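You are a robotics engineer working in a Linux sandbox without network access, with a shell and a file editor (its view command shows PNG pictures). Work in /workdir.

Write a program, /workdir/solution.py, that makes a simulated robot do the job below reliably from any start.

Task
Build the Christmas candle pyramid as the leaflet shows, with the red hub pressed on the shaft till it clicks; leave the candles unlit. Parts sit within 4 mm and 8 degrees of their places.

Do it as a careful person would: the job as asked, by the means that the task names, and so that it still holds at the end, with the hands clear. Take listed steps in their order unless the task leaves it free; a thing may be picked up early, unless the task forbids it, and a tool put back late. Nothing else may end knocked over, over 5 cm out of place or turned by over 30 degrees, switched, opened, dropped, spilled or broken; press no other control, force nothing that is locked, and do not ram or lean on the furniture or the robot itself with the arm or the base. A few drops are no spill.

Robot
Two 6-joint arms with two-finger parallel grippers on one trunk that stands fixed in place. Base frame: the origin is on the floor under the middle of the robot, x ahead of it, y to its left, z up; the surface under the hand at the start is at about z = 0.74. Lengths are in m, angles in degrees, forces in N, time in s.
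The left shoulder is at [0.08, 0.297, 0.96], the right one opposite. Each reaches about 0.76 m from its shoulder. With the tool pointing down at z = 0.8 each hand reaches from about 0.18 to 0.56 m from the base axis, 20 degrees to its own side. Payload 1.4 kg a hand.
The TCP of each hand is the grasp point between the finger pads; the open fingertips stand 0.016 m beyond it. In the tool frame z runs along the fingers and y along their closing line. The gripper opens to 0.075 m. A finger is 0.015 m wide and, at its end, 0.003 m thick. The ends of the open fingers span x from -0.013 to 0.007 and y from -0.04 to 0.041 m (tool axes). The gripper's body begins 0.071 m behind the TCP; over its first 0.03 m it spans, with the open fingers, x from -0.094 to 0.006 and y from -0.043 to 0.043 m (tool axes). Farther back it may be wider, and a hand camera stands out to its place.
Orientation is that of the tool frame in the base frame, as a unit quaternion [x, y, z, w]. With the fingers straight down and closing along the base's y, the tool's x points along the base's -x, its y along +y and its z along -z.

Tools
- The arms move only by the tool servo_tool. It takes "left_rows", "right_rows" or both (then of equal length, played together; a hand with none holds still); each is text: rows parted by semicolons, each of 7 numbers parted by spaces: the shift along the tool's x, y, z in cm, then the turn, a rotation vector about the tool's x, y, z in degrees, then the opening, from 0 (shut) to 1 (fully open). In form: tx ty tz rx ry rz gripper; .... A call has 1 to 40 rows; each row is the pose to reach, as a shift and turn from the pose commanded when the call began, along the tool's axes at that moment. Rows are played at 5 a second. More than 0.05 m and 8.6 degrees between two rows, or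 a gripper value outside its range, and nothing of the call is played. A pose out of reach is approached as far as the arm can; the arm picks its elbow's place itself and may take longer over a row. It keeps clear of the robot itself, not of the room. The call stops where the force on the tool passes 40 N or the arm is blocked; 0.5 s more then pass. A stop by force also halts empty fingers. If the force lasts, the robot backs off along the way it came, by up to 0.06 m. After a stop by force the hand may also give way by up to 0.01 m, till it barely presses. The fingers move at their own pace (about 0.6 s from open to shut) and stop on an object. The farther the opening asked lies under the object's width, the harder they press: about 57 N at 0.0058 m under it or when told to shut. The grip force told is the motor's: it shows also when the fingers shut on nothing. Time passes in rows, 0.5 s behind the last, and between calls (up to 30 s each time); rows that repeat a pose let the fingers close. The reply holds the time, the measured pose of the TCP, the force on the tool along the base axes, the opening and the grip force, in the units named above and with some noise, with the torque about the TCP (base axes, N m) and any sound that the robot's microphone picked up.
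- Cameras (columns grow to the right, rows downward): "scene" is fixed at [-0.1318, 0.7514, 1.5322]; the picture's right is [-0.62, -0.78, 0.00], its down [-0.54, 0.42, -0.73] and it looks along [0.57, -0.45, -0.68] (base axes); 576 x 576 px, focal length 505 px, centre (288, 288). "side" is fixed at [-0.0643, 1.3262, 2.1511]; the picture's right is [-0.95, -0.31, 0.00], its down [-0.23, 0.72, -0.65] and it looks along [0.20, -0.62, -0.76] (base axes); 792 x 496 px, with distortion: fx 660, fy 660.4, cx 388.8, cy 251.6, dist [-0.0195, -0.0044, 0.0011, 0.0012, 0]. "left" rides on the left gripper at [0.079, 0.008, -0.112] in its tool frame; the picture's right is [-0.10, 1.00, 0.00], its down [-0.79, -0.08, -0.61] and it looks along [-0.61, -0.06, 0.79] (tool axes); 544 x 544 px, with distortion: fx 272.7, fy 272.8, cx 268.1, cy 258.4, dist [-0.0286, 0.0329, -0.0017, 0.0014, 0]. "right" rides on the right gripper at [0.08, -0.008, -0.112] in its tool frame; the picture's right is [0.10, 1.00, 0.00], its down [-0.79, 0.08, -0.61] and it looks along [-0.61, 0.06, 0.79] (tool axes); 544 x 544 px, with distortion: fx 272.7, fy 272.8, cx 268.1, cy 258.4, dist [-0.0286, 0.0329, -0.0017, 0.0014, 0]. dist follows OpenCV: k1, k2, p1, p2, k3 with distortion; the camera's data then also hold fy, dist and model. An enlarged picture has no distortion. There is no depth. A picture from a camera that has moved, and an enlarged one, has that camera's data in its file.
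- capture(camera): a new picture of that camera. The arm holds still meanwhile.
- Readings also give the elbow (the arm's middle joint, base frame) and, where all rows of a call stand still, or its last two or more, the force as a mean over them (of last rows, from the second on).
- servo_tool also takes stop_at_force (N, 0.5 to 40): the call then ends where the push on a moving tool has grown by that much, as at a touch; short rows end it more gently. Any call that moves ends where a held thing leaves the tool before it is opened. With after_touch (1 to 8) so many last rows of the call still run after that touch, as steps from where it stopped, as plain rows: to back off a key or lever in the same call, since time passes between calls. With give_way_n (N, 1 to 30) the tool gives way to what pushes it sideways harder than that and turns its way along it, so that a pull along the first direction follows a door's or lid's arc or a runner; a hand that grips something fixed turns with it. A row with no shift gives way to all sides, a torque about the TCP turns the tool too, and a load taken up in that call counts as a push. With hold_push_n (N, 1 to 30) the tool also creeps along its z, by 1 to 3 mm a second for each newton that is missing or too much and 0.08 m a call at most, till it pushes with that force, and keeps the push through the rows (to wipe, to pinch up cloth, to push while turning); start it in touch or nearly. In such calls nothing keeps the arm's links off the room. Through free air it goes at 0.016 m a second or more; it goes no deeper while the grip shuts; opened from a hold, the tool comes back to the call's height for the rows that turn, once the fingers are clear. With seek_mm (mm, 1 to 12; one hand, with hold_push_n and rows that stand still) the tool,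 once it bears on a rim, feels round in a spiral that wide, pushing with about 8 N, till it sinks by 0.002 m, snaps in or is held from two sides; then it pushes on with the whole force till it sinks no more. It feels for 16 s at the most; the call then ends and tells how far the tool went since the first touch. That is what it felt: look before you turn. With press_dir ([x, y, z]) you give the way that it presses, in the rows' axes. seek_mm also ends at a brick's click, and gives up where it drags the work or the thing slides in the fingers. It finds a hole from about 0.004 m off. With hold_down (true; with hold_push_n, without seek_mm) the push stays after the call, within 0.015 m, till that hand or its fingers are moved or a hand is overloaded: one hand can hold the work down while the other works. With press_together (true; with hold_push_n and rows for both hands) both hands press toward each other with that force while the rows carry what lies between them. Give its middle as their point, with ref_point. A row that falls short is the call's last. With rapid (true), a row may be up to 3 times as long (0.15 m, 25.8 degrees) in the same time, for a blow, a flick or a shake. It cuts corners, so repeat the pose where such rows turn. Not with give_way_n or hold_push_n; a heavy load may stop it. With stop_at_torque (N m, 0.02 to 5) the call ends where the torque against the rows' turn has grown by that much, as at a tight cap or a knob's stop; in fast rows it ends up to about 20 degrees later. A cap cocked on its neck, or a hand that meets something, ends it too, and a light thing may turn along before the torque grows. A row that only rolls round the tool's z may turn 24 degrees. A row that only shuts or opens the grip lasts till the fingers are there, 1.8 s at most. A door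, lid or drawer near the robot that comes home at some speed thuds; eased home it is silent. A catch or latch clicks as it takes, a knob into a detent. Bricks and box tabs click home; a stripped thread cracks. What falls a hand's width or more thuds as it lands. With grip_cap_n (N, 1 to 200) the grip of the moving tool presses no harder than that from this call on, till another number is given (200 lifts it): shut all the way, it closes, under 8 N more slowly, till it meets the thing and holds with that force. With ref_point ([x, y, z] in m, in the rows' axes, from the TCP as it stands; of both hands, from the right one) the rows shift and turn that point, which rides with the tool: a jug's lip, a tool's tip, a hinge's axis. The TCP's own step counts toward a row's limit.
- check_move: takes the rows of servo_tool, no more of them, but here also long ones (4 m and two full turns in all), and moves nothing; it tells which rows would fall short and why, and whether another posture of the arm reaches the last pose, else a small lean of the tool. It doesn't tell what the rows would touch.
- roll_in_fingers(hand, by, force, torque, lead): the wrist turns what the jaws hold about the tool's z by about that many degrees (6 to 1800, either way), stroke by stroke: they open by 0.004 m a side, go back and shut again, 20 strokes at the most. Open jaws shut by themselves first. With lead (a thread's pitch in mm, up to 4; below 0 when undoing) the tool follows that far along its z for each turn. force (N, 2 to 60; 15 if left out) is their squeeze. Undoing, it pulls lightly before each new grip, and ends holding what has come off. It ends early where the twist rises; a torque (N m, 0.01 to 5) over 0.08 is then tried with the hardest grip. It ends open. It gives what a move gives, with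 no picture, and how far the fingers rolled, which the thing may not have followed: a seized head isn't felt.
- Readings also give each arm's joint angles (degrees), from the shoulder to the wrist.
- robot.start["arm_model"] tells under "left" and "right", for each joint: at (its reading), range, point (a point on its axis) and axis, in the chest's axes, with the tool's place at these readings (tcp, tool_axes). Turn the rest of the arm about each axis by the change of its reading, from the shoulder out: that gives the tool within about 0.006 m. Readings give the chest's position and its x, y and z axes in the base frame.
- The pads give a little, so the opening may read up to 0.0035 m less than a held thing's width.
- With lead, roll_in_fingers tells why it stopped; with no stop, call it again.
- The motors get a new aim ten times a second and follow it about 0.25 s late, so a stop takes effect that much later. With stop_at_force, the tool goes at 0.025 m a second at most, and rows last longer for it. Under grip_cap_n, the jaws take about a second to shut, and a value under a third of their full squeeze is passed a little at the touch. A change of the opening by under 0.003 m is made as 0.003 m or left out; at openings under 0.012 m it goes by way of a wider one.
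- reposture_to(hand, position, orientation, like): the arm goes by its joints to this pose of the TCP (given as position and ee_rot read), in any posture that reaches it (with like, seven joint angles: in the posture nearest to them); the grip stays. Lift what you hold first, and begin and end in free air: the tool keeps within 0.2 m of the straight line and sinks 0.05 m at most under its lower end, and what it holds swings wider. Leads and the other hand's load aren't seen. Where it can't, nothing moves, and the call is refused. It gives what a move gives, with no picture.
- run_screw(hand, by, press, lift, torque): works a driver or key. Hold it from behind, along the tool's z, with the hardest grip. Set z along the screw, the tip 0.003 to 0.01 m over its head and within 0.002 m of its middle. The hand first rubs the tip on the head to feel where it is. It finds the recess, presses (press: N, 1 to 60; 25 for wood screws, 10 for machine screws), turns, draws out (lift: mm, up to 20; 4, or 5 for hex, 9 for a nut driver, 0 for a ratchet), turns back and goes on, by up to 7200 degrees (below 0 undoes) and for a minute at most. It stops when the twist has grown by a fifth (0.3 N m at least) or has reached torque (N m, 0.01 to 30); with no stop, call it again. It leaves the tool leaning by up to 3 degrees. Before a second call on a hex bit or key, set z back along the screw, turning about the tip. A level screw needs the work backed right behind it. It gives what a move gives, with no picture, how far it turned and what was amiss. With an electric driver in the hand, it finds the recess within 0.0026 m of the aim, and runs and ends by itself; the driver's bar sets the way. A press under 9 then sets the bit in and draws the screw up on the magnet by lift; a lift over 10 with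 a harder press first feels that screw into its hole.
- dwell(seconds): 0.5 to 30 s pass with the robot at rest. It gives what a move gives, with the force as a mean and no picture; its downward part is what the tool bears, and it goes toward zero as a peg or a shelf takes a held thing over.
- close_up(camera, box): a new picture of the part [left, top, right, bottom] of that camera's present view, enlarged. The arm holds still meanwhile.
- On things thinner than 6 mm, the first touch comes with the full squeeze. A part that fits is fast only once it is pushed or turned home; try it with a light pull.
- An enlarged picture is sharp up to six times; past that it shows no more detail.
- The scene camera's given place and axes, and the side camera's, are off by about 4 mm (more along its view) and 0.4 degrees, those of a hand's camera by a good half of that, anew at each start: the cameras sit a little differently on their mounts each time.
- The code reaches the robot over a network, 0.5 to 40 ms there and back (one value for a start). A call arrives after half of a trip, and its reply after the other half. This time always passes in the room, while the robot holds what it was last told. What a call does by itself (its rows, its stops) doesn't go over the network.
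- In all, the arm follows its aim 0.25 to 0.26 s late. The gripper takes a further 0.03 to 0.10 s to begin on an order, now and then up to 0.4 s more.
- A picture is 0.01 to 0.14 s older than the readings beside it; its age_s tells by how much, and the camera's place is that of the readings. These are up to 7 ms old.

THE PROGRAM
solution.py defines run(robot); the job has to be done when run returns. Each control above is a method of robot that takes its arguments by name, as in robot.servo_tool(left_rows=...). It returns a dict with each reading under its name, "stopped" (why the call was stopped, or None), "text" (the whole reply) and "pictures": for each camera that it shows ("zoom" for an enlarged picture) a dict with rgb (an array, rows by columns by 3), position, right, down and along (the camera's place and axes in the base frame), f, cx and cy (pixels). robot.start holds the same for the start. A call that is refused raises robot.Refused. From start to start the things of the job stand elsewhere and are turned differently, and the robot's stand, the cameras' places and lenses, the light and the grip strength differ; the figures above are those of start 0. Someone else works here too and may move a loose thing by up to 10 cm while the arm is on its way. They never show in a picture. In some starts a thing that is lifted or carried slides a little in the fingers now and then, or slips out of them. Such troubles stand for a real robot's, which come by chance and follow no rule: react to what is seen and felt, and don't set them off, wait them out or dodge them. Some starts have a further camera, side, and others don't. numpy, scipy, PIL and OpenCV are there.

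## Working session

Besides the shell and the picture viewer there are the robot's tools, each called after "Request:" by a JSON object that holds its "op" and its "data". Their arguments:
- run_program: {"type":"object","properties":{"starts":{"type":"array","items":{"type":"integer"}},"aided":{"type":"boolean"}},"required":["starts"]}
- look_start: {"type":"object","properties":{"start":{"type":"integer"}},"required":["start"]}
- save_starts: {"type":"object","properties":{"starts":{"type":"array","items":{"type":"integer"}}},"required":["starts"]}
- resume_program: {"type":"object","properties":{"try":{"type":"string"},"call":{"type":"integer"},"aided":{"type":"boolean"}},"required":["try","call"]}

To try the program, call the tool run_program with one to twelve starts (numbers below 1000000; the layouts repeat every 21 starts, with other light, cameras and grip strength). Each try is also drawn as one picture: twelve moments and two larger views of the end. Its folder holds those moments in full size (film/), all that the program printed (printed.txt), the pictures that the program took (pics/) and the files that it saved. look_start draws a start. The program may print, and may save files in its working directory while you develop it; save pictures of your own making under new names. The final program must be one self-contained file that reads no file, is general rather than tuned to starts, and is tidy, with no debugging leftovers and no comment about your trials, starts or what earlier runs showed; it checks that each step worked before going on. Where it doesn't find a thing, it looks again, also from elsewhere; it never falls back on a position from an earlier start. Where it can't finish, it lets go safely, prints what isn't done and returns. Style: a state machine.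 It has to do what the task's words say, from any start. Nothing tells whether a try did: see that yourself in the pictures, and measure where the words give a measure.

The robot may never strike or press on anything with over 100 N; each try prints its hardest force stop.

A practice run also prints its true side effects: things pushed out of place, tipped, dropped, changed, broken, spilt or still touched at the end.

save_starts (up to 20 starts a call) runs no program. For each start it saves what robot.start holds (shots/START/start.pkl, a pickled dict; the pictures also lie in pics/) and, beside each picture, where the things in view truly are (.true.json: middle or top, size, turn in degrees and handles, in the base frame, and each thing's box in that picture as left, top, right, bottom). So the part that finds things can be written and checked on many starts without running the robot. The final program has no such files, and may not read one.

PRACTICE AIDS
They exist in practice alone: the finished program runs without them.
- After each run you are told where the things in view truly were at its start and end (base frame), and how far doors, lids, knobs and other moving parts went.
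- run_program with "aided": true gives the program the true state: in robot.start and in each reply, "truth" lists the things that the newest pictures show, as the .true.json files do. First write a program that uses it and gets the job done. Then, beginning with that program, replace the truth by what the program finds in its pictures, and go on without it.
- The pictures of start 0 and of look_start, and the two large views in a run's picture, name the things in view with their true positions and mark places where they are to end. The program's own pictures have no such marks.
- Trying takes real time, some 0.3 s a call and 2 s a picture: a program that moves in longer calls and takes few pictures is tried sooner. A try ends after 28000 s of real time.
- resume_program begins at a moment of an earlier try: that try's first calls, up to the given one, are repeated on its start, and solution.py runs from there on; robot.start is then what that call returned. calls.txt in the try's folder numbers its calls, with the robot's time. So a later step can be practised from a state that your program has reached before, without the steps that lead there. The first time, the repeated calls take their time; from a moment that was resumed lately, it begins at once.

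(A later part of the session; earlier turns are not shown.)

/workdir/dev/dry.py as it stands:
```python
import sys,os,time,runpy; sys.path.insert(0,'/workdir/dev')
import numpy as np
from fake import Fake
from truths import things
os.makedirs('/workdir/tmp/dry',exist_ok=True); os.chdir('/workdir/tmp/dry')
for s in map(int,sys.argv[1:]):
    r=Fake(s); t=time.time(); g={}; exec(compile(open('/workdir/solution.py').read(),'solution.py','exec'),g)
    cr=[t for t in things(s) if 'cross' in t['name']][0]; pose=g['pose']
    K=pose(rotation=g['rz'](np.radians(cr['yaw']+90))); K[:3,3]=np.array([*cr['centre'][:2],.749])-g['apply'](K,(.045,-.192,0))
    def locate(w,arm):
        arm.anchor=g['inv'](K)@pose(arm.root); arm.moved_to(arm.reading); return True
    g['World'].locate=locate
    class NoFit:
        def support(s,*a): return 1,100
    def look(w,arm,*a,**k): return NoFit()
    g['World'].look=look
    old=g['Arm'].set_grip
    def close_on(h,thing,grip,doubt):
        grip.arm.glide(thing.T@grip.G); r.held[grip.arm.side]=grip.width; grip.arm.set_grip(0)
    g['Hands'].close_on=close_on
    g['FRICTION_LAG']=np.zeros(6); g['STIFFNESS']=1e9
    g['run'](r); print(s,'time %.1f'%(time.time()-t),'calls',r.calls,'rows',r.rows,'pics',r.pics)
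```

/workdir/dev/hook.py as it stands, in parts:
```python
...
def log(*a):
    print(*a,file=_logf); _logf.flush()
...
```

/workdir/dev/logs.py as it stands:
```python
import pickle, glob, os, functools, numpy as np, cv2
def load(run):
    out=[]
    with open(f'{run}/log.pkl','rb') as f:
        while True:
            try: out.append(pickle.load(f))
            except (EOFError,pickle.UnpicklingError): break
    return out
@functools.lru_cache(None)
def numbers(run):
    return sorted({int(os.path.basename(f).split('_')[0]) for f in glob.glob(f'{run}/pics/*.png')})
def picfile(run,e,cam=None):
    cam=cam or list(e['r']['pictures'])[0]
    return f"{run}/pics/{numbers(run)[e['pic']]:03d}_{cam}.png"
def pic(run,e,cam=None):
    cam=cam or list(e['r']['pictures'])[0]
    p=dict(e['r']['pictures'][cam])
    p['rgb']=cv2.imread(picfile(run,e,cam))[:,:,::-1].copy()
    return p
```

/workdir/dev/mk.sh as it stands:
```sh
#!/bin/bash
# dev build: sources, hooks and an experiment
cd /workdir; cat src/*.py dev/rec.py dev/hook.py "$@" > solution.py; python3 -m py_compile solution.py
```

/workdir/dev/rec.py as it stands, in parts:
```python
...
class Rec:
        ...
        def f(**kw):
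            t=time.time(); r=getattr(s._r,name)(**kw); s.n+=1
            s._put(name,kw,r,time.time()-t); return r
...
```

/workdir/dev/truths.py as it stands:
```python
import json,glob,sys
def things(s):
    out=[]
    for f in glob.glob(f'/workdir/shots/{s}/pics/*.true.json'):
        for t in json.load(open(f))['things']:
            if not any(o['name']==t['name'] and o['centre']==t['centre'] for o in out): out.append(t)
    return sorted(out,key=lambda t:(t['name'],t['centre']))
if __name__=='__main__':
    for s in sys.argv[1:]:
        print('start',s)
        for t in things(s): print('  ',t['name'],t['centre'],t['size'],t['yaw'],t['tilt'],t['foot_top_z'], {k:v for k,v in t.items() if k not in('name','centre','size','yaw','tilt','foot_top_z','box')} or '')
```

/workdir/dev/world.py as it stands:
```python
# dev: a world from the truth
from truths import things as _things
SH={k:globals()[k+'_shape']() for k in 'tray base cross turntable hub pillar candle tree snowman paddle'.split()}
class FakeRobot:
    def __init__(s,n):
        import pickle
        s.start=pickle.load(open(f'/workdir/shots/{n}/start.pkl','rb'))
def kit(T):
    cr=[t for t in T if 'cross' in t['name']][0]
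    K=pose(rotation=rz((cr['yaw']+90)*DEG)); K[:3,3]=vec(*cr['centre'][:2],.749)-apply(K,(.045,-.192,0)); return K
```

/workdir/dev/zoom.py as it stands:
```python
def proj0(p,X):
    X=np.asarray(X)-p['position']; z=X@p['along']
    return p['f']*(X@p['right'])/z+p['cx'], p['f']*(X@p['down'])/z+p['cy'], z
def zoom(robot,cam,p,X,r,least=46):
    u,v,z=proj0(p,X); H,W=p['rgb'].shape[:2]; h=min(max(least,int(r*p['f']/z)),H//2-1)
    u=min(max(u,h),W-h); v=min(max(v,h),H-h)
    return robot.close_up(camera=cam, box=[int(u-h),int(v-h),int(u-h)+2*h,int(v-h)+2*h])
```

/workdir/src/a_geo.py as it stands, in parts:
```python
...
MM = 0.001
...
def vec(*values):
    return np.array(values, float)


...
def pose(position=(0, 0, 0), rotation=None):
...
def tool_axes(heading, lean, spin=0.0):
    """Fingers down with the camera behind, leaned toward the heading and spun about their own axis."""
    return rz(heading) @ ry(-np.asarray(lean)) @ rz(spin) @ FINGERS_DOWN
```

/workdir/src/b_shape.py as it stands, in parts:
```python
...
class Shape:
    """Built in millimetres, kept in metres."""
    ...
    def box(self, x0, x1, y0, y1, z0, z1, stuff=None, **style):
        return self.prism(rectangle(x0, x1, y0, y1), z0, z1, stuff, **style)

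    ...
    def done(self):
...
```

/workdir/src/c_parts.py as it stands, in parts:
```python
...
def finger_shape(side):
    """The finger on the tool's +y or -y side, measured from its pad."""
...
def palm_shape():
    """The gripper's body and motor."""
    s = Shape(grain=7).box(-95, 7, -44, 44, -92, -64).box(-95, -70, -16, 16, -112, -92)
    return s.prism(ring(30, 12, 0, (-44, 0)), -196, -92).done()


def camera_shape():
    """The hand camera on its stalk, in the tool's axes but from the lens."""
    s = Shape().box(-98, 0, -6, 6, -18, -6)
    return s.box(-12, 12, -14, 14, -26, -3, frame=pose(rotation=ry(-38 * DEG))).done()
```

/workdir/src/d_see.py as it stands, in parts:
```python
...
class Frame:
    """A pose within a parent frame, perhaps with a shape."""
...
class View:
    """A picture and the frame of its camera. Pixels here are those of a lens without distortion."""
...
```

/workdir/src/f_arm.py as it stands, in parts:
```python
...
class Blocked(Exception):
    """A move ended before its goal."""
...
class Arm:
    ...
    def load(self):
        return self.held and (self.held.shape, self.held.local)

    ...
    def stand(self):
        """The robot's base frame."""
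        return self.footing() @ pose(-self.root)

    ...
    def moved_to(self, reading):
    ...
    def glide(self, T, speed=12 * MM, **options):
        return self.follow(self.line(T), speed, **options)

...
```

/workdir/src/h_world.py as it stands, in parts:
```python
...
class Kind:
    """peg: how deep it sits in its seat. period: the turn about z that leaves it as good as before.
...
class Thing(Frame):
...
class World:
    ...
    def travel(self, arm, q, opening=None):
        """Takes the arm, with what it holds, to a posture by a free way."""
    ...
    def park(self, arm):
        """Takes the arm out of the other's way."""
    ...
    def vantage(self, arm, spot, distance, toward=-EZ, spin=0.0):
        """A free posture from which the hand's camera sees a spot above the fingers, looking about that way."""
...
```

View /workdir/tmp/a.png

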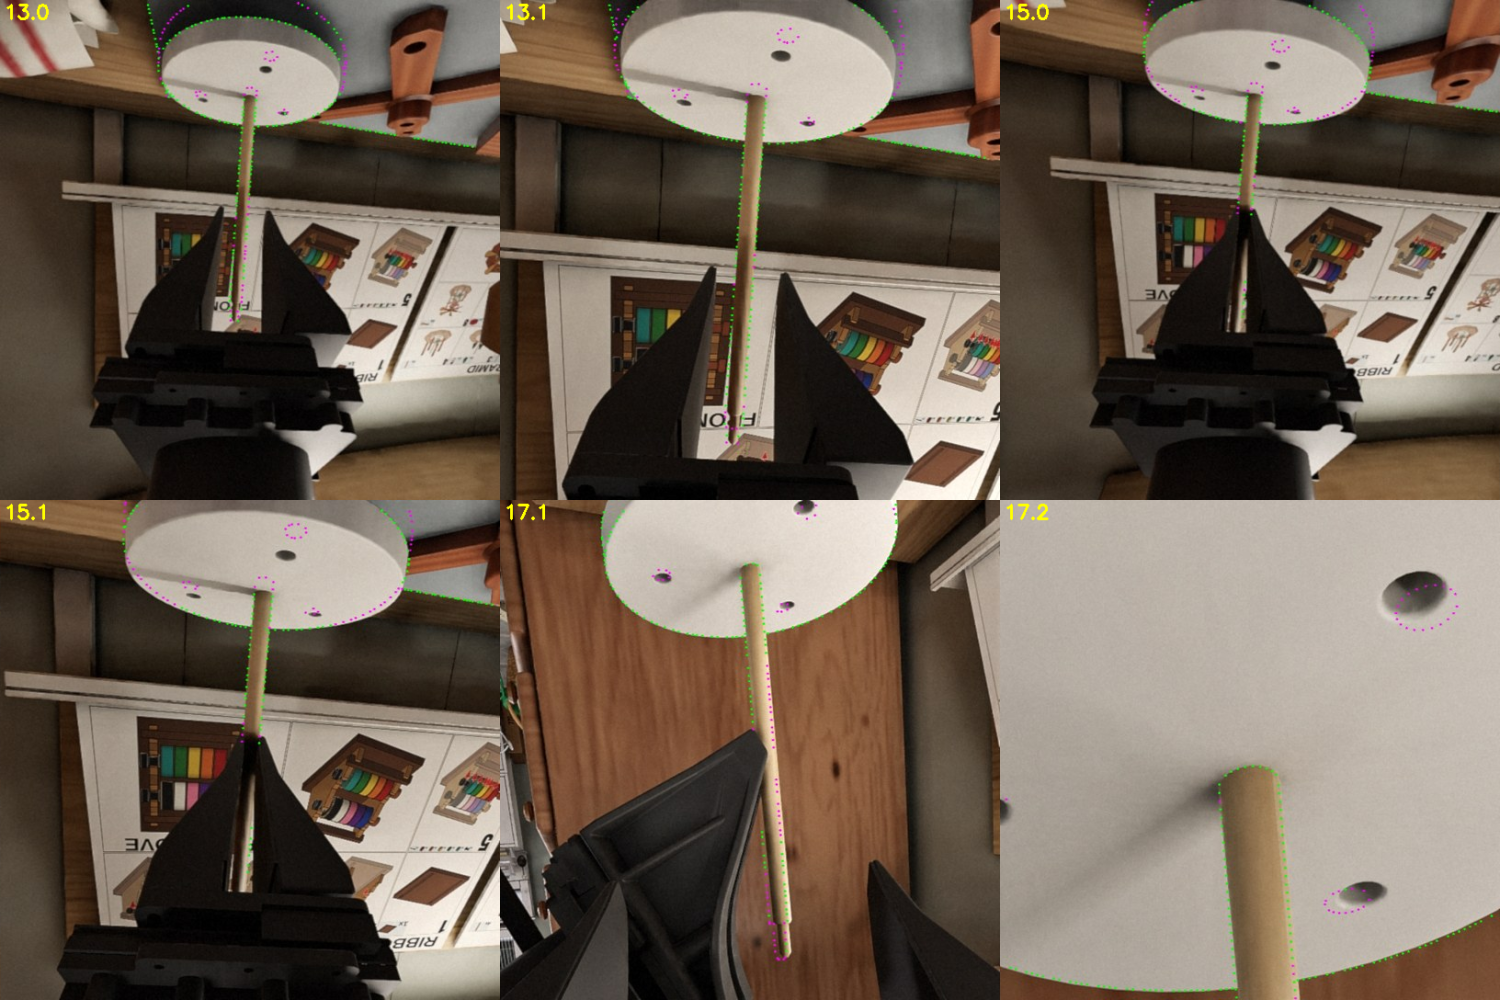

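```bash
cd /workdir; cat > dev/mm.py <<'E'
import sys,cv2,glob,numpy as np
run=glob.glob(f'/workdir/runs/{sys.argv[1]}*')[0]; size=int(sys.argv[2]); cols=int(sys.argv[3])
F=sorted((f for f in glob.glob(f'{run}/pics/*.png') if '/000_' not in f),key=lambda f:int(f.split('/')[-1].split('_')[0]))
ims=[cv2.resize(cv2.imread(F[int(a)-1]),(size,size),interpolation=cv2.INTER_AREA) for a in sys.argv[4:]]
for im,a in zip(ims,sys.argv[4:]): cv2.putText(im,a,(4,20),0,.7,(0,255,255),2)
ims+=[ims[0]*0]*(-len(ims)%cols)
cv2.imwrite('/workdir/tmp/a.png',np.vstack([np.hstack(ims[k:k+cols]) for k in range(0,len(ims),cols)]))
E
python3 dev/mm.py 014 400 4 3 5 7 9 11 13 16 18 20 22 1 14
```

```text
Traceback (most recent call last):
  File "/workdir/dev/mm.py", line 4, in <module>
    ims=[cv2.resize(cv2.imread(F[int(a)-1]),(size,size),interpolation=cv2.INTER_AREA) for a in sys.argv[4:]]
                               ~^^^^^^^^^^
IndexError: list index out of range
```

View /workdir/tmp/a.png

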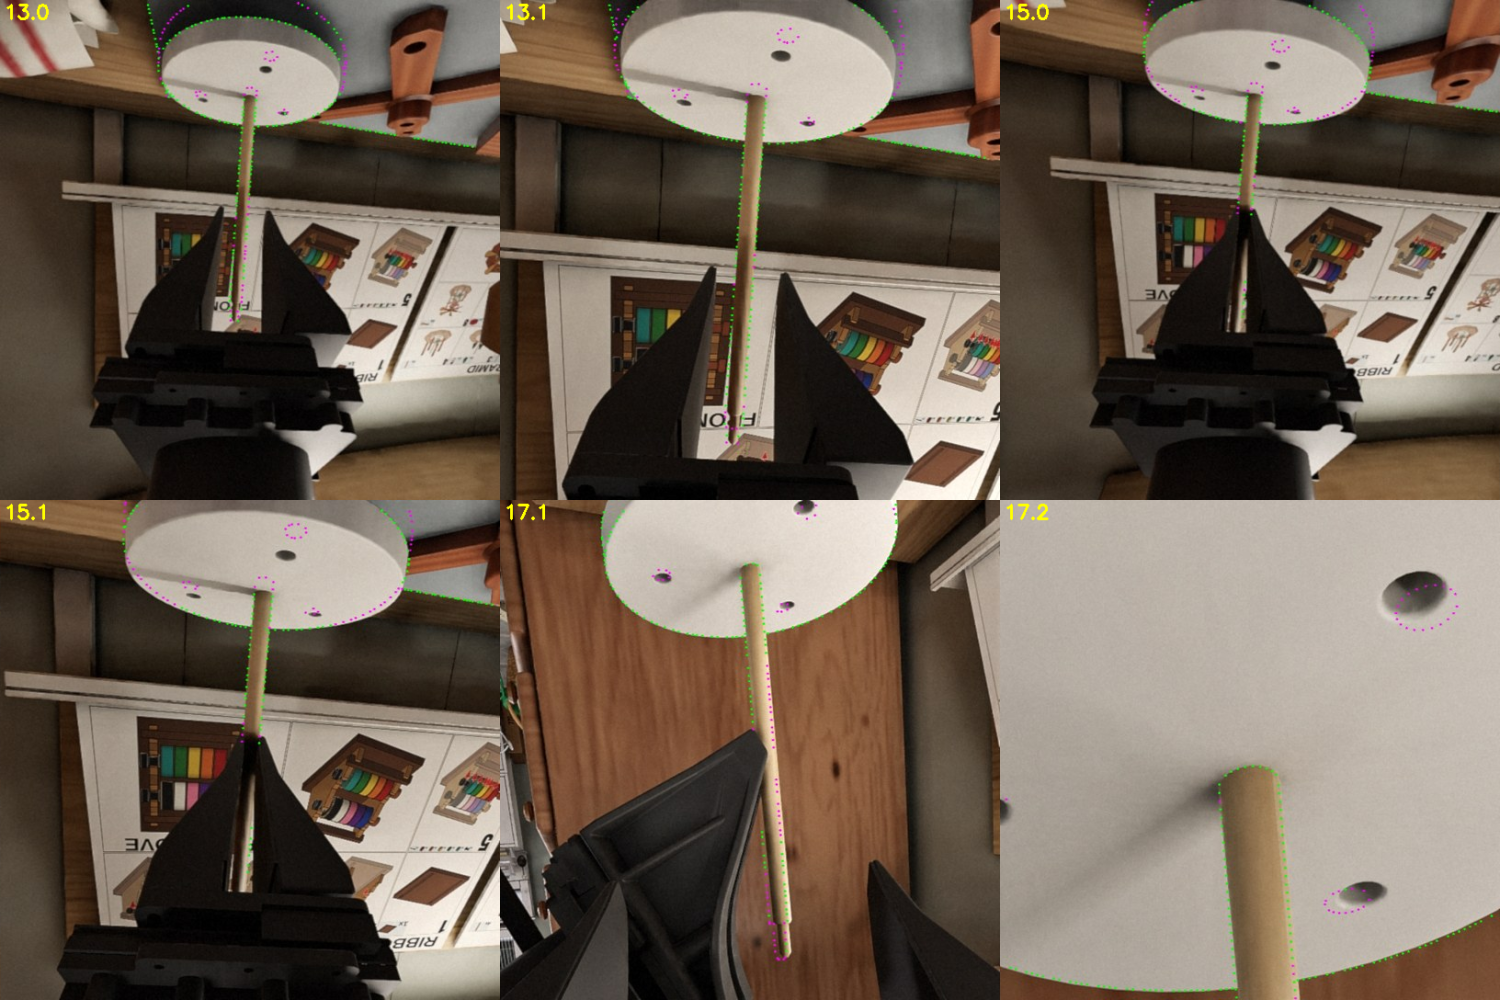

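```bash
cd /workdir; rm tmp/a.png; python3 dev/mm.py 016 400 4 3 5 7 9 11 13 16 18 20 22 1 14
```

```text
(no output)
```

View /workdir/tmp/a.png

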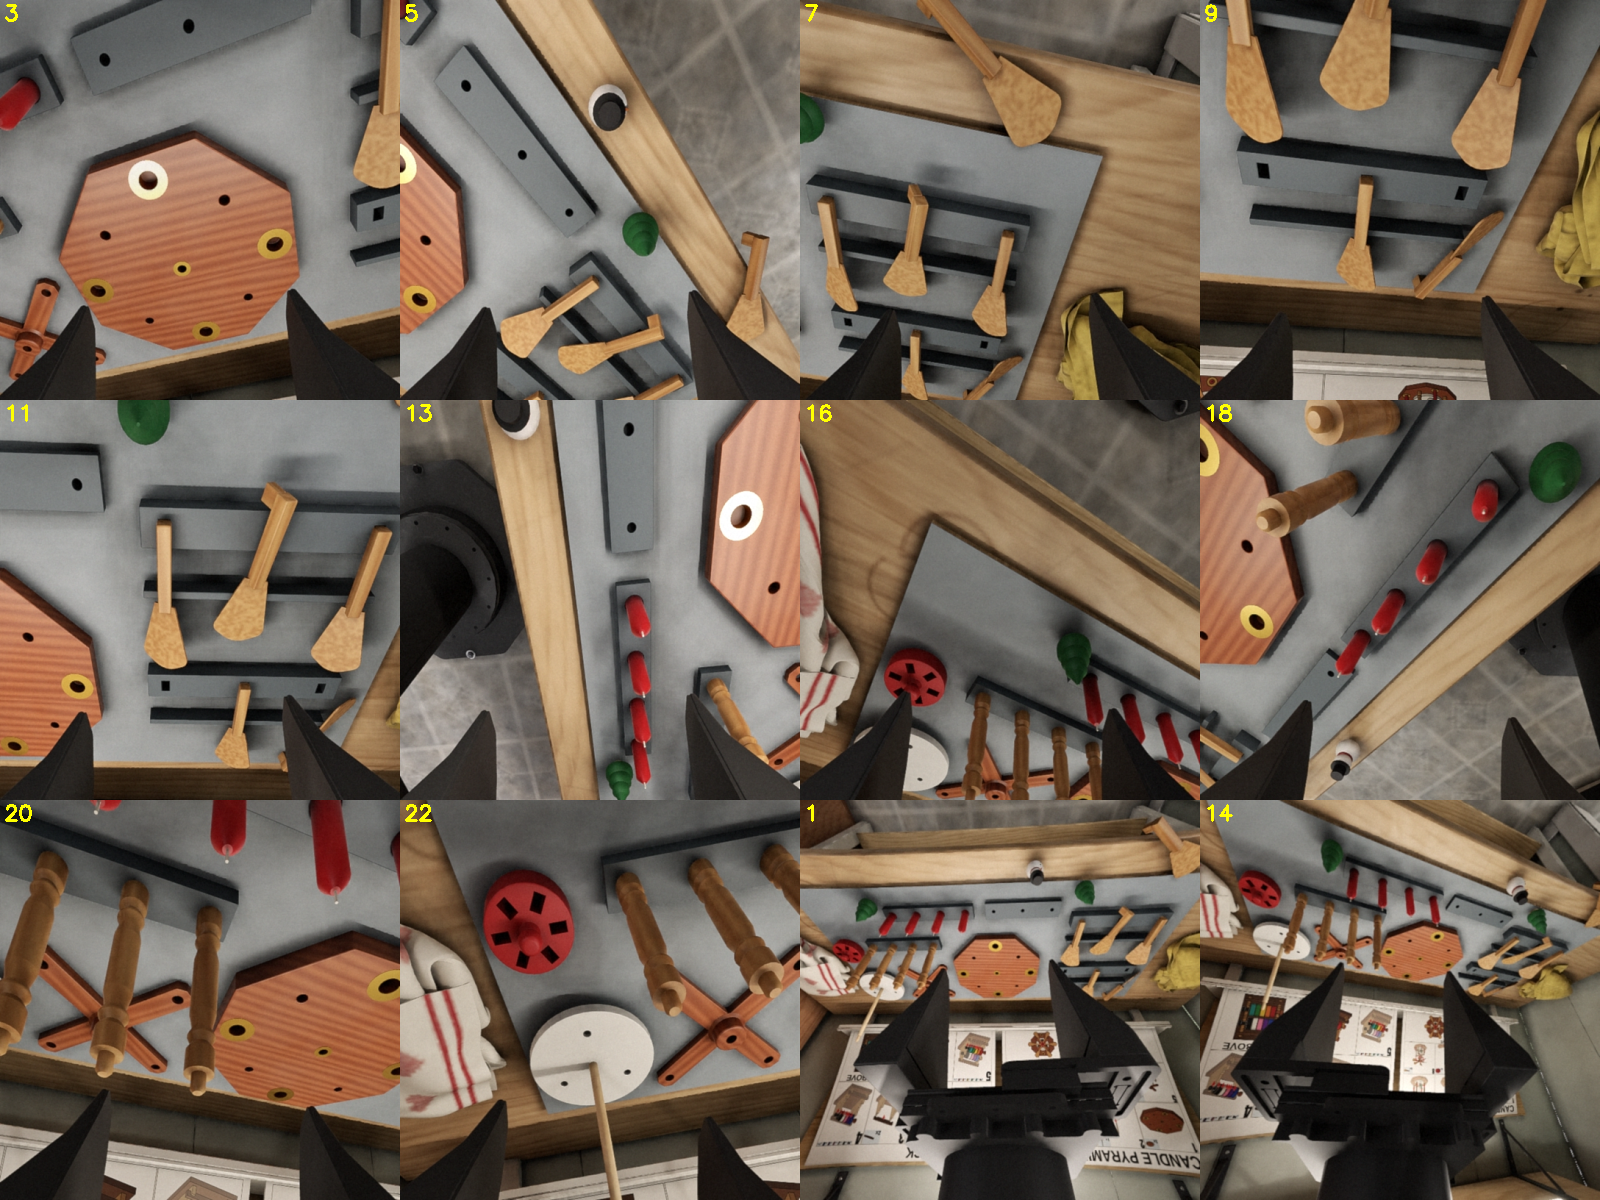

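```bash
cd /workdir; cat dev/expE.py; cat > dev/survey.py <<'E'
SURVEY=dict(left=[((-.05,.03,0),(0,0,-1),0),((-.19,.12,0),(0,.2,-1),-.6),((-.18,.32,0),(0,-.1,-1),.6),((.02,.28,0),(.2,0,-1),0),((-.08,.2,0),(.5,0,-1),0),((-.2,.25,0),(0,.5,-1),-1.2),((-.19,-.05,0),(0,-.2,-1),0)],
            right=[((-.19,-.3,0),(0,0,-1),0),((-.17,-.1,0),(0,0,-1),.6),((0,-.12,0),(.3,0,-1),0),((0,-.3,0),(.2,0,-1),-.6)])
def survey(w,robot,each=None):
    L,R=w.arms
    lid=Thing(Kind('lid',Shape(grain=12).box(-120,130,-390,0,180,185).done(),0,360,[]),pose()); lid.shape.hides=lambda e,p,m:np.zeros(len(p),bool); w.things.append(lid)
    R.glide(R.stand@pose((.27,-.22,1.02),tool_axes(0,0)),30*MM)
    for a,y in ((L,.08),(R,-.15)):
        if a is R:
            w.park(L); R.anchor=L.stand@pose(R.root); R.moved_to(R.reading)
        for dy in (0,-.07,.07):
            w.travel(a,w.vantage(a,vec(-.13,y+dy,0),.42,vec(.3,0,-1)))
            if w.locate(a): break
            log('not located')
        else: raise Blocked('no tray')
        for spot,toward,spin in SURVEY[a.side]:
            w.travel(a,w.vantage(a,vec(*spot),.35,vec(*toward),spin))
            f=w.look(a,{},[(vec(*spot),.17)],(14,7,3.5,1.5))
    w.things.remove(lid)
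E
export OMP_NUM_THREADS=1 OPENBLAS_NUM_THREADS=1; dev/mk.sh dev/zoom.py dev/survey.py dev/expE.py; python3 dev/dry.py 0 1 7 10 11 13 14 15 16 19 20 2>&1 | tail -12
```

```text
def run(robot):
    robot=Rec(robot); w=World(robot)
    survey(w,robot)
0 time 1.0 calls 15 rows 150 pics 0
1 time 0.7 calls 15 rows 168 pics 0
7 time 0.8 calls 15 rows 134 pics 0
10 time 0.7 calls 15 rows 143 pics 0
11 time 0.7 calls 15 rows 133 pics 0
13 time 0.9 calls 15 rows 133 pics 0
14 time 0.8 calls 15 rows 140 pics 0
15 time 0.8 calls 15 rows 125 pics 0
16 time 0.9 calls 15 rows 155 pics 0
19 time 0.8 calls 15 rows 151 pics 0
20 time 0.9 calls 15 rows 157 pics 0
```

Request:
{"op": "run_program", "data": {"starts": [0,1,7,10,11,13,15,16,19,20], "aided": true}}

```text
start 0: the program ran to its end; ended at 41 s after 39 calls; force stops 0; side effects: none; picture: runs/017_start0/film.png
truly, at the start (base frame, m): eight-sided pyramid base middle [0.52, 0.21, 0.758], turned -90.0 degrees; white turntable middle [0.565, -0.109, 0.84], turned -90.0 degrees; wooden snowman middle [0.294, 0.41, 0.769], turned 92.0 degrees; wooden fir tree middle [0.34, 0.473, 0.782], turned 13.0 degrees; wooden fir tree middle [0.314, 0.17, 0.782], turned 150.0 degrees; turned pillar middle [0.432, 0.072, 0.819], turned -90.0 degrees; turned pillar middle [0.432, 0.026, 0.819], turned -90.0 degrees; turned pillar middle [0.432, -0.02, 0.819], turned -90.0 degrees; turned pillar middle [0.432, -0.066, 0.819], turned -90.0 degrees; top cross middle [0.565, 0.018, 0.761], turned -90.0 degrees; fan paddle middle [0.433, 0.53, 0.771], turned -90.0 degrees; fan paddle middle [0.354, 0.597, 0.749], turned -87.0 degrees; fan paddle middle [0.454, 0.395, 0.756], turned -12.0 degrees; fan paddle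 middle [0.569, 0.53, 0.771], turned -90.0 degrees; fan paddle middle [0.569, 0.455, 0.771], turned -90.0 degrees; fan paddle middle [0.569, 0.38, 0.771], turned -90.0 degrees
truly, at the end (base frame, m): eight-sided pyramid base middle [0.52, 0.21, 0.758], turned -90.0 degrees; white turntable middle [0.565, -0.109, 0.84], turned -90.0 degrees; wooden snowman middle [0.294, 0.41, 0.769], turned 92.0 degrees; wooden fir tree middle [0.34, 0.473, 0.782], turned 13.0 degrees; wooden fir tree middle [0.314, 0.17, 0.782], turned 150.0 degrees; turned pillar middle [0.432, 0.072, 0.819], turned -90.0 degrees; turned pillar middle [0.432, 0.026, 0.819], turned -90.0 degrees; turned pillar middle [0.432, -0.02, 0.819], turned -90.0 degrees; turned pillar middle [0.432, -0.066, 0.819], turned -90.0 degrees; top cross middle [0.565, 0.018, 0.761], turned -90.0 degrees; fan paddle middle [0.433, 0.53, 0.771], turned -90.0 degrees; fan paddle middle [0.354, 0.597, 0.749], turned -87.0 degrees; fan paddle middle [0.454, 0.395, 0.756], turned -12.0 degrees; fan paddle middle [0.569, 0.53, 0.771], turned -90.0 degrees; fan paddle middle [0.569, 0.455, 0.771], turned -90.0 degrees; fan paddle middle [0.569, 0.38, 0.771], turned -90.0 degrees

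start 1: the program ran to its end; ended at 48 s after 39 calls; force stops 0; side effects: none; picture: runs/017_start1/film.png
truly, at the start (base frame, m): eight-sided pyramid base middle [0.47, 0.01, 0.758], turned -90.0 degrees; white turntable middle [0.515, -0.309, 0.84], turned -90.0 degrees; wooden snowman middle [0.364, 0.15, 0.778], turned -140.0 degrees; wooden fir tree middle [0.291, 0.253, 0.782], turned 111.0 degrees; wooden fir tree middle [0.246, -0.11, 0.773], turned 93.0 degrees; turned pillar middle [0.382, -0.128, 0.819], turned -90.0 degrees; turned pillar middle [0.382, -0.174, 0.819], turned -90.0 degrees; turned pillar middle [0.382, -0.22, 0.819], turned -90.0 degrees; turned pillar middle [0.382, -0.266, 0.819], turned -90.0 degrees; top cross middle [0.515, -0.182, 0.761], turned -90.0 degrees; fan paddle middle [0.383, 0.33, 0.771], turned -90.0 degrees; fan paddle middle [0.383, 0.255, 0.771], turned -90.0 degrees; fan paddle middle [0.266, 0.163, 0.759], turned -128.0 degrees; fan paddle middle [0.519, 0.33, 0.771], turned -90.0 degrees; fan paddle middle [0.519, 0.255, 0.771], turned -90.0 degrees; fan paddle middle [0.519, 0.18, 0.771], turned -90.0 degrees
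truly, at the end (base frame, m): eight-sided pyramid base middle [0.47, 0.01, 0.758], turned -90.0 degrees; white turntable middle [0.515, -0.309, 0.84], turned -90.0 degrees; wooden fir tree middle [0.291, 0.253, 0.782], turned 111.0 degrees; wooden fir tree middle [0.246, -0.11, 0.773], turned 93.0 degrees; turned pillar middle [0.382, -0.128, 0.819], turned -90.0 degrees; turned pillar middle [0.382, -0.174, 0.819], turned -90.0 degrees; turned pillar middle [0.382, -0.22, 0.819], turned -90.0 degrees; turned pillar middle [0.382, -0.266, 0.819], turned -90.0 degrees; top cross middle [0.515, -0.182, 0.761], turned -90.0 degrees; fan paddle middle [0.383, 0.33, 0.771], turned -90.0 degrees; fan paddle middle [0.383, 0.255, 0.771], turned -90.0 degrees; fan paddle middle [0.266, 0.163, 0.759], turned -128.0 degrees; fan paddle middle [0.519, 0.33, 0.771], turned -90.0 degrees; fan paddle middle [0.519, 0.255, 0.771], turned -90.0 degrees; fan paddle middle [0.519, 0.18, 0.771], turned -90.0 degrees; small red candle middle [0.308, -0.045, 0.786], turned -90.0 degrees

start 7: the program ran to its end; ended at 42 s after 39 calls; force stops 0; side effects: none; picture: runs/017_start7/film.png
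truly, at the start (base frame, m): eight-sided pyramid base middle [0.563, 0.163, 0.758], turned 90.0 degrees; white turntable middle [0.555, -0.164, 0.84], turned -92.0 degrees; wooden snowman middle [0.409, 0.263, 0.778], turned -7.0 degrees; wooden fir tree middle [0.349, 0.394, 0.782], turned -85.0 degrees; wooden fir tree middle [0.404, 0.088, 0.782], turned 140.0 degrees; turned pillar middle [0.428, 0.021, 0.819], turned -92.0 degrees; turned pillar middle [0.427, -0.024, 0.819], turned -92.0 degrees; turned pillar middle [0.425, -0.07, 0.819], turned -92.0 degrees; turned pillar middle [0.424, -0.116, 0.819], turned -92.0 degrees; top cross middle [0.559, -0.037, 0.761], turned -92.0 degrees; fan paddle middle [0.403, 0.494, 0.772], turned -134.0 degrees; fan paddle middle [0.441, 0.404, 0.771], turned -92.0 degrees; fan paddle middle [0.356, 0.327, 0.764], turned -107.0 degrees; fan paddle middle [0.579, 0.475, 0.771], turned -92.0 degrees; fan paddle middle [0.577, 0.4, 0.771], turned -92.0 degrees; fan paddle middle [0.574, 0.325, 0.771], turned -92.0 degrees
truly, at the end (base frame, m): eight-sided pyramid base middle [0.563, 0.163, 0.758], turned 90.0 degrees; white turntable middle [0.555, -0.164, 0.84], turned -92.0 degrees; wooden snowman middle [0.409, 0.263, 0.778], turned -7.0 degrees; wooden fir tree middle [0.349, 0.394, 0.782], turned -85.0 degrees; wooden fir tree middle [0.404, 0.088, 0.782], turned 140.0 degrees; turned pillar middle [0.428, 0.021, 0.819], turned -92.0 degrees; turned pillar middle [0.427, -0.024, 0.819], turned -92.0 degrees; turned pillar middle [0.425, -0.07, 0.819], turned -92.0 degrees; turned pillar middle [0.424, -0.116, 0.819], turned -92.0 degrees; top cross middle [0.559, -0.037, 0.761], turned -92.0 degrees; fan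 paddle middle [0.403, 0.494, 0.772], turned -134.0 degrees; fan paddle middle [0.441, 0.404, 0.771], turned -92.0 degrees; fan paddle middle [0.356, 0.327, 0.764], turned -107.0 degrees; fan paddle middle [0.579, 0.475, 0.771], turned -92.0 degrees; fan paddle middle [0.577, 0.4, 0.771], turned -92.0 degrees; fan paddle middle [0.574, 0.325, 0.771], turned -92.0 degrees

start 10: the program ran to its end; ended at 42 s after 39 calls; force stops 0; side effects: none; picture: runs/017_start10/film.png
truly, at the start (base frame, m): eight-sided pyramid base middle [0.52, 0.06, 0.758], turned -90.0 degrees; white turntable middle [0.565, -0.259, 0.84], turned -90.0 degrees; wooden snowman middle [0.313, 0.107, 0.778], turned 145.0 degrees; wooden fir tree middle [0.427, 0.183, 0.761], turned -142.0 degrees; wooden fir tree middle [0.3, 0.057, 0.773], turned -11.0 degrees; turned pillar middle [0.432, -0.078, 0.819], turned -90.0 degrees; turned pillar middle [0.432, -0.124, 0.819], turned -90.0 degrees; turned pillar middle [0.432, -0.17, 0.819], turned -90.0 degrees; turned pillar middle [0.432, -0.216, 0.819], turned -90.0 degrees; top cross middle [0.565, -0.132, 0.761], turned -90.0 degrees; fan paddle middle [0.433, 0.38, 0.771], turned -90.0 degrees; fan paddle middle [0.433, 0.305, 0.771], turned -90.0 degrees; fan paddle middle [0.288, 0.325, 0.752], turned -58.0 degrees; fan paddle middle [0.605, 0.386, 0.756], turned 47.0 degrees; fan paddle middle [0.616, 0.233, 0.756], turned 175.0 degrees; fan paddle middle [0.497, 0.204, 0.762], turned -89.0 degrees
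truly, at the end (base frame, m): eight-sided pyramid base middle [0.52, 0.06, 0.758], turned -90.0 degrees; white turntable middle [0.565, -0.259, 0.84], turned -90.0 degrees; wooden snowman middle [0.313, 0.107, 0.778], turned 145.0 degrees; wooden fir tree middle [0.427, 0.183, 0.761], turned -142.0 degrees; wooden fir tree middle [0.3, 0.057, 0.773], turned -11.0 degrees; turned pillar middle [0.432, -0.078, 0.819], turned -90.0 degrees; turned pillar middle [0.432, -0.124, 0.819], turned -90.0 degrees; turned pillar middle [0.432, -0.17, 0.819], turned -90.0 degrees; turned pillar middle [0.432, -0.216, 0.819], turned -90.0 degrees; top cross middle [0.565, -0.132, 0.761], turned -90.0 degrees; fan paddle middle [0.433, 0.38, 0.771], turned -90.0 degrees; fan paddle middle [0.433, 0.305, 0.771], turned -90.0 degrees; fan paddle middle [0.288, 0.325, 0.752], turned -58.0 degrees; fan paddle middle [0.605, 0.386, 0.756], turned 47.0 degrees; fan paddle middle [0.616, 0.233, 0.756], turned 175.0 degrees; fan paddle middle [0.497, 0.204, 0.762], turned -89.0 degrees

start 11: the program ran to its end; ended at 40 s after 39 calls; force stops 0; side effects: none; picture: runs/017_start11/film.png
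truly, at the start (base frame, m): eight-sided pyramid base middle [0.518, 0.162, 0.758], turned -92.0 degrees; white turntable middle [0.553, -0.159, 0.84], turned -92.0 degrees; wooden snowman middle [0.358, 0.223, 0.781], turned -92.0 degrees; wooden fir tree middle [0.422, 0.276, 0.761], turned -106.0 degrees; wooden fir tree middle [0.357, 0.167, 0.785], turned -92.0 degrees; turned pillar middle [0.426, 0.027, 0.819], turned -92.0 degrees; turned pillar middle [0.424, -0.019, 0.819], turned -92.0 degrees; turned pillar middle [0.423, -0.065, 0.819], turned -92.0 degrees; turned pillar middle [0.421, -0.111, 0.819], turned -92.0 degrees; top cross middle [0.557, -0.032, 0.761], turned -92.0 degrees; fan paddle middle [0.442, 0.484, 0.771], turned -92.0 degrees; fan paddle middle [0.328, 0.402, 0.753], turned -159.0 degrees; fan paddle middle [0.449, 0.391, 0.768], turned -45.0 degrees; fan paddle middle [0.578, 0.48, 0.771], turned -92.0 degrees; fan paddle middle [0.6, 0.41, 0.764], turned -98.0 degrees; fan paddle middle [0.573, 0.33, 0.771], turned -92.0 degrees
truly, at the end (base frame, m): eight-sided pyramid base middle [0.518, 0.162, 0.758], turned -92.0 degrees; white turntable middle [0.553, -0.159, 0.84], turned -92.0 degrees; wooden snowman middle [0.358, 0.223, 0.781], turned -92.0 degrees; wooden fir tree middle [0.422, 0.276, 0.761], turned -106.0 degrees; wooden fir tree middle [0.357, 0.167, 0.785], turned -92.0 degrees; turned pillar middle [0.426, 0.027, 0.819], turned -92.0 degrees; turned pillar middle [0.424, -0.019, 0.819], turned -92.0 degrees; turned pillar middle [0.423, -0.065, 0.819], turned -92.0 degrees; turned pillar middle [0.421, -0.111, 0.819], turned -92.0 degrees; top cross middle [0.557, -0.032, 0.761], turned -92.0 degrees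; fan paddle middle [0.442, 0.484, 0.771], turned -92.0 degrees; fan paddle middle [0.328, 0.402, 0.753], turned -159.0 degrees; fan paddle middle [0.449, 0.391, 0.768], turned -45.0 degrees; fan paddle middle [0.578, 0.48, 0.771], turned -92.0 degrees; fan paddle middle [0.6, 0.41, 0.764], turned -98.0 degrees; fan paddle middle [0.573, 0.33, 0.771], turned -92.0 degrees

start 13: the program ran to its end; ended at 39 s after 39 calls; force stops 0; side effects: none; picture: runs/017_start13/film.png
truly, at the start (base frame, m): eight-sided pyramid base middle [0.571, 0.108, 0.758], turned -88.0 degrees; white turntable middle [0.629, -0.209, 0.84], turned -88.0 degrees; wooden snowman middle [0.407, 0.158, 0.781], turned -88.0 degrees; wooden fir tree middle [0.351, 0.414, 0.782], turned 114.0 degrees; wooden fir tree middle [0.368, 0.017, 0.782], turned 108.0 degrees; turned pillar middle [0.488, -0.033, 0.819], turned -88.0 degrees; turned pillar middle [0.49, -0.079, 0.819], turned -88.0 degrees; turned pillar middle [0.492, -0.125, 0.819], turned -88.0 degrees; turned pillar middle [0.494, -0.171, 0.819], turned -88.0 degrees; top cross middle [0.623, -0.082, 0.761], turned -88.0 degrees; fan paddle middle [0.407, 0.507, 0.756], turned -25.0 degrees; fan paddle middle [0.474, 0.349, 0.771], turned -88.0 degrees; fan paddle middle [0.338, 0.285, 0.752], turned -65.0 degrees; fan paddle middle [0.607, 0.43, 0.771], turned -88.0 degrees; fan paddle middle [0.642, 0.355, 0.762], turned -98.0 degrees; fan paddle middle [0.538, 0.258, 0.761], turned 40.0 degrees
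truly, at the end (base frame, m): eight-sided pyramid base middle [0.571, 0.108, 0.758], turned -88.0 degrees; white turntable middle [0.629, -0.209, 0.84], turned -88.0 degrees; wooden snowman middle [0.407, 0.158, 0.781], turned -88.0 degrees; wooden fir tree middle [0.351, 0.414, 0.782], turned 114.0 degrees; wooden fir tree middle [0.368, 0.017, 0.782], turned 108.0 degrees; turned pillar middle [0.488, -0.033, 0.819], turned -88.0 degrees; turned pillar middle [0.49, -0.079, 0.819], turned -88.0 degrees; turned pillar middle [0.492, -0.125, 0.819], turned -88.0 degrees; turned pillar middle [0.494, -0.171, 0.819], turned -88.0 degrees; top cross middle [0.623, -0.082, 0.761], turned -88.0 degrees; fan paddle middle [0.407, 0.507, 0.756], turned -25.0 degrees; fan paddle middle [0.474, 0.349, 0.771], turned -88.0 degrees; fan paddle middle [0.338, 0.285, 0.752], turned -65.0 degrees; fan paddle middle [0.607, 0.43, 0.771], turned -88.0 degrees; fan paddle middle [0.642, 0.355, 0.762], turned -98.0 degrees; fan paddle middle [0.538, 0.258, 0.761], turned 40.0 degrees

start 15: the program ran to its end; ended at 41 s after 39 calls; force stops 0; side effects: none; picture: runs/017_start15/film.png
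truly, at the start (base frame, m): eight-sided pyramid base middle [0.52, 0.11, 0.758], turned -90.0 degrees; white turntable middle [0.565, -0.209, 0.84], turned -90.0 degrees; wooden snowman middle [0.294, 0.174, 0.769], turned -13.0 degrees; wooden fir tree middle [0.295, 0.273, 0.773], turned 72.0 degrees; wooden fir tree middle [0.288, 0.105, 0.752], turned -132.0 degrees; turned pillar middle [0.432, -0.028, 0.819], turned -90.0 degrees; turned pillar middle [0.432, -0.074, 0.819], turned -90.0 degrees; turned pillar middle [0.432, -0.12, 0.819], turned -90.0 degrees; turned pillar middle [0.432, -0.166, 0.819], turned -90.0 degrees; top cross middle [0.565, -0.082, 0.761], turned -90.0 degrees; fan paddle middle [0.36, 0.464, 0.765], turned 48.0 degrees; fan paddle middle [0.432, 0.355, 0.771], turned -90.0 degrees; fan paddle middle [0.432, 0.28, 0.771], turned -90.0 degrees; fan paddle middle [0.568, 0.43, 0.771], turned -90.0 degrees; fan paddle middle [0.568, 0.355, 0.771], turned -90.0 degrees; fan paddle middle [0.589, 0.285, 0.767], turned -71.0 degrees
truly, at the end (base frame, m): eight-sided pyramid base middle [0.52, 0.11, 0.758], turned -90.0 degrees; white turntable middle [0.565, -0.209, 0.84], turned -90.0 degrees; wooden snowman middle [0.294, 0.174, 0.769], turned -13.0 degrees; wooden fir tree middle [0.295, 0.273, 0.773], turned 72.0 degrees; wooden fir tree middle [0.288, 0.105, 0.752], turned -132.0 degrees; turned pillar middle [0.432, -0.028, 0.819], turned -90.0 degrees; turned pillar middle [0.432, -0.074, 0.819], turned -90.0 degrees; turned pillar middle [0.432, -0.12, 0.819], turned -90.0 degrees; turned pillar middle [0.432, -0.166, 0.819], turned -90.0 degrees; top cross middle [0.565, -0.082, 0.761], turned -90.0 degrees; fan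 paddle middle [0.36, 0.464, 0.765], turned 48.0 degrees; fan paddle middle [0.432, 0.355, 0.771], turned -90.0 degrees; fan paddle middle [0.432, 0.28, 0.771], turned -90.0 degrees; fan paddle middle [0.568, 0.43, 0.771], turned -90.0 degrees; fan paddle middle [0.568, 0.355, 0.771], turned -90.0 degrees; fan paddle middle [0.589, 0.285, 0.767], turned -71.0 degrees

start 16: the program ran to its end; ended at 43 s after 39 calls; force stops 0; side effects: none; picture: runs/017_start16/film.png
truly, at the start (base frame, m): eight-sided pyramid base middle [0.57, 0.01, 0.758], turned -90.0 degrees; white turntable middle [0.615, -0.309, 0.84], turned -90.0 degrees; wooden snowman middle [0.651, 0.195, 0.778], turned -158.0 degrees; wooden fir tree middle [0.446, 0.129, 0.764], turned 114.0 degrees; wooden fir tree middle [0.408, 0.01, 0.785], turned -90.0 degrees; turned pillar middle [0.482, -0.128, 0.819], turned -90.0 degrees; turned pillar middle [0.482, -0.174, 0.819], turned -90.0 degrees; turned pillar middle [0.482, -0.22, 0.819], turned -90.0 degrees; turned pillar middle [0.482, -0.266, 0.819], turned -90.0 degrees; top cross middle [0.615, -0.182, 0.761], turned -90.0 degrees; fan paddle middle [0.468, 0.344, 0.771], turned 56.0 degrees; fan paddle middle [0.483, 0.255, 0.771], turned -90.0 degrees; fan paddle middle [0.548, 0.169, 0.767], turned -93.0 degrees; fan paddle middle [0.619, 0.33, 0.771], turned -90.0 degrees; fan paddle middle [0.619, 0.255, 0.771], turned -90.0 degrees; fan paddle middle [0.348, 0.228, 0.751], turned -156.0 degrees
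truly, at the end (base frame, m): eight-sided pyramid base middle [0.57, 0.01, 0.758], turned -90.0 degrees; white turntable middle [0.615, -0.309, 0.84], turned -90.0 degrees; wooden snowman middle [0.651, 0.195, 0.778], turned -158.0 degrees; wooden fir tree middle [0.446, 0.129, 0.764], turned 114.0 degrees; wooden fir tree middle [0.408, 0.01, 0.785], turned -90.0 degrees; turned pillar middle [0.482, -0.128, 0.819], turned -90.0 degrees; turned pillar middle [0.482, -0.174, 0.819], turned -90.0 degrees; turned pillar middle [0.482, -0.22, 0.819], turned -90.0 degrees; turned pillar middle [0.482, -0.266, 0.819], turned -90.0 degrees; top cross middle [0.615, -0.182, 0.761], turned -90.0 degrees; fan paddle middle [0.468, 0.344, 0.771], turned 56.0 degrees; fan paddle middle [0.483, 0.255, 0.771], turned -90.0 degrees; fan paddle middle [0.548, 0.169, 0.767], turned -93.0 degrees; fan paddle middle [0.619, 0.33, 0.771], turned -90.0 degrees; fan paddle middle [0.619, 0.255, 0.771], turned -90.0 degrees; fan paddle middle [0.348, 0.228, 0.751], turned -156.0 degrees

start 19: the program ran to its end; ended at 42 s after 39 calls; force stops 0; side effects: none; picture: runs/017_start19/film.png
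truly, at the start (base frame, m): eight-sided pyramid base middle [0.601, 0.089, 0.758], turned -3.0 degrees; white turntable middle [0.609, -0.259, 0.84], turned -91.0 degrees; wooden snowman middle [0.465, 0.171, 0.778], turned -7.0 degrees; wooden fir tree middle [0.377, 0.302, 0.782], turned 102.0 degrees; wooden fir tree middle [0.439, 0.053, 0.782], turned 125.0 degrees; turned pillar middle [0.48, -0.076, 0.819], turned -91.0 degrees; turned pillar middle [0.479, -0.122, 0.819], turned -91.0 degrees; turned pillar middle [0.478, -0.168, 0.819], turned -91.0 degrees; turned pillar middle [0.477, -0.214, 0.819], turned -91.0 degrees; top cross middle [0.612, -0.132, 0.761], turned -91.0 degrees; fan paddle middle [0.441, 0.396, 0.772], turned -125.0 degrees; fan paddle middle [0.486, 0.307, 0.771], turned -91.0 degrees; fan paddle middle [0.485, 0.232, 0.771], turned -91.0 degrees; fan paddle middle [0.657, 0.4, 0.755], turned -91.0 degrees; fan paddle middle [0.623, 0.267, 0.771], turned -150.0 degrees; fan paddle middle [0.353, 0.135, 0.751], turned -174.0 degrees
truly, at the end (base frame, m): eight-sided pyramid base middle [0.601, 0.089, 0.758], turned -3.0 degrees; white turntable middle [0.609, -0.259, 0.84], turned -91.0 degrees; wooden snowman middle [0.465, 0.171, 0.778], turned -7.0 degrees; wooden fir tree middle [0.377, 0.302, 0.782], turned 102.0 degrees; wooden fir tree middle [0.439, 0.053, 0.782], turned 125.0 degrees; turned pillar middle [0.48, -0.076, 0.819], turned -91.0 degrees; turned pillar middle [0.479, -0.122, 0.819], turned -91.0 degrees; turned pillar middle [0.478, -0.168, 0.819], turned -91.0 degrees; turned pillar middle [0.477, -0.214, 0.819], turned -91.0 degrees; top cross middle [0.612, -0.132, 0.761], turned -91.0 degrees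; fan paddle middle [0.441, 0.396, 0.772], turned -125.0 degrees; fan paddle middle [0.486, 0.307, 0.771], turned -91.0 degrees; fan paddle middle [0.485, 0.232, 0.771], turned -91.0 degrees; fan paddle middle [0.657, 0.4, 0.755], turned -91.0 degrees; fan paddle middle [0.623, 0.267, 0.771], turned -150.0 degrees; fan paddle middle [0.353, 0.135, 0.751], turned -174.0 degrees

start 20: the program ran to its end; ended at 45 s after 39 calls; force stops 0; side effects: none; picture: runs/017_start20/film.png
truly, at the start (base frame, m): eight-sided pyramid base middle [0.573, 0.155, 0.758], turned -91.0 degrees; white turntable middle [0.612, -0.164, 0.84], turned -91.0 degrees; wooden snowman middle [0.462, 0.282, 0.761], turned -77.0 degrees; wooden fir tree middle [0.377, 0.285, 0.782], turned -80.0 degrees; wooden fir tree middle [0.372, 0.069, 0.782], turned -95.0 degrees; turned pillar middle [0.482, 0.019, 0.819], turned -91.0 degrees; turned pillar middle [0.482, -0.027, 0.819], turned -91.0 degrees; turned pillar middle [0.481, -0.073, 0.819], turned -91.0 degrees; turned pillar middle [0.48, -0.119, 0.819], turned -91.0 degrees; top cross middle [0.614, -0.037, 0.761], turned -91.0 degrees; fan paddle middle [0.491, 0.477, 0.771], turned -91.0 degrees; fan paddle middle [0.489, 0.402, 0.771], turned -91.0 degrees; fan paddle middle [0.488, 0.327, 0.771], turned -91.0 degrees; fan paddle middle [0.627, 0.474, 0.771], turned -91.0 degrees; fan paddle middle [0.37, 0.449, 0.753], turned 151.0 degrees; fan paddle middle [0.624, 0.324, 0.771], turned -91.0 degrees
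truly, at the end (base frame, m): eight-sided pyramid base middle [0.573, 0.155, 0.758], turned -91.0 degrees; white turntable middle [0.612, -0.164, 0.84], turned -91.0 degrees; wooden snowman middle [0.462, 0.282, 0.761], turned -77.0 degrees; wooden fir tree middle [0.377, 0.285, 0.782], turned -80.0 degrees; wooden fir tree middle [0.372, 0.069, 0.782], turned -95.0 degrees; turned pillar middle [0.482, 0.019, 0.819], turned -91.0 degrees; turned pillar middle [0.482, -0.027, 0.819], turned -91.0 degrees; turned pillar middle [0.481, -0.073, 0.819], turned -91.0 degrees; turned pillar middle [0.48, -0.119, 0.819], turned -91.0 degrees; top cross middle [0.614, -0.037, 0.761], turned -91.0 degrees; fan paddle middle [0.491, 0.477, 0.771], turned -91.0 degrees; fan paddle middle [0.489, 0.402, 0.771], turned -91.0 degrees; fan paddle middle [0.488, 0.327, 0.771], turned -91.0 degrees; fan paddle middle [0.627, 0.474, 0.771], turned -91.0 degrees; fan paddle middle [0.37, 0.449, 0.753], turned 151.0 degrees; fan paddle middle [0.624, 0.324, 0.771], turned -91.0 degrees
```

```bash
cd /workdir; for d in runs/017_*; do echo -n "$d: "; grep -h 'tray' $d/dev.txt | awk '{split($5,a,"/"); printf "%s ",a[1]}'; grep -c 'not located' $d/dev.txt; done
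cat > dev/sv.py <<'E'
# dev: views of a run's fits, with their fitted cameras
exec(open('/workdir/dev/base.py').read()); exec(open('/workdir/dev/world.py').read())
def rundir(r): return r if '/' in r else glob.glob(f'/workdir/runs/{r}')[0]
class Look: pass
_H=dict(palm=palm_shape(),stalk=camera_shape(),f=[finger_shape(1),finger_shape(-1)])
def hand_frames(a):
    hand=Frame(a['T'],None,_H['palm']); cam=Frame(a['cam'],hand)
    S=[hand,Frame(pose(a['cam'][:3,3]),hand,_H['stalk'])]+[Frame(pose((0,s*a['width']/2,0)),hand,f) for s,f in zip((1,-1),_H['f'])]
    for s in S: s.blur=1.5*MM
    return hand,cam,S
def looks(run):
    run=rundir(run); L=load(run); pics={e['pic']:e for e in L if e['name'] in('capture','close_up')}; out=[]
    for e in L:
        if e['name']=='note' and e['tag']=='fit':
            k=e['kw']; l=Look(); l.k=k; l.id=k['id']; l.side=k['side']; a=k['after']['arms'][k['side']=='right']
            l.hand,l.cam,l.solids=hand_frames(a); l.views=[View(pic(run,pics[p]),l.cam) for p in k['pics']]; out.append(l)
    return out
E
```

```text
runs/017_start0: 0.77 0.74 0.72 0.74 0.72 0.74 0.76 0.82 0.81 0.79 0.77 0.71 0.79 0
runs/017_start1: 0.77 0.76 0.74 0.74 0.74 0.73 0.68 0.75 0.75 0.80 0.81 0.78 0.81 0
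runs/017_start10: 0.76 0.79 0.76 0.82 0.61 0.75 0.76 0.78 0.76 0.82 0.79 0.74 0.74 0
runs/017_start11: 0.80 0.71 0.73 0.75 0.74 0.74 0.73 0.74 0.79 0.77 0.78 0.73 0.81 0
runs/017_start13: 0.77 0.74 0.77 0.74 0.78 0.78 0.76 0.79 0.77 0.74 0.73 0.75 0.85 0
runs/017_start15: 0.78 0.77 0.80 0.77 0.75 0.76 0.71 0.84 0.75 0.82 0.79 0.74 0.77 0
runs/017_start16: 0.80 0.65 0.78 0.75 0.71 0.77 0.71 0.72 0.77 0.83 0.82 0.72 0.78 0
runs/017_start19: 0.72 0.73 0.73 0.73 0.71 0.70 0.72 0.78 0.74 0.81 0.66 0.61 0.74 0
runs/017_start20: 0.73 0.71 0.68 0.72 0.71 0.73 0.67 0.80 0.72 0.83 0.73 0.71 0.67 0
runs/017_start7: 0.73 0.67 0.69 0.72 0.69 0.71 0.63 0.78 0.78 0.81 0.75 0.69 0.80 0
```

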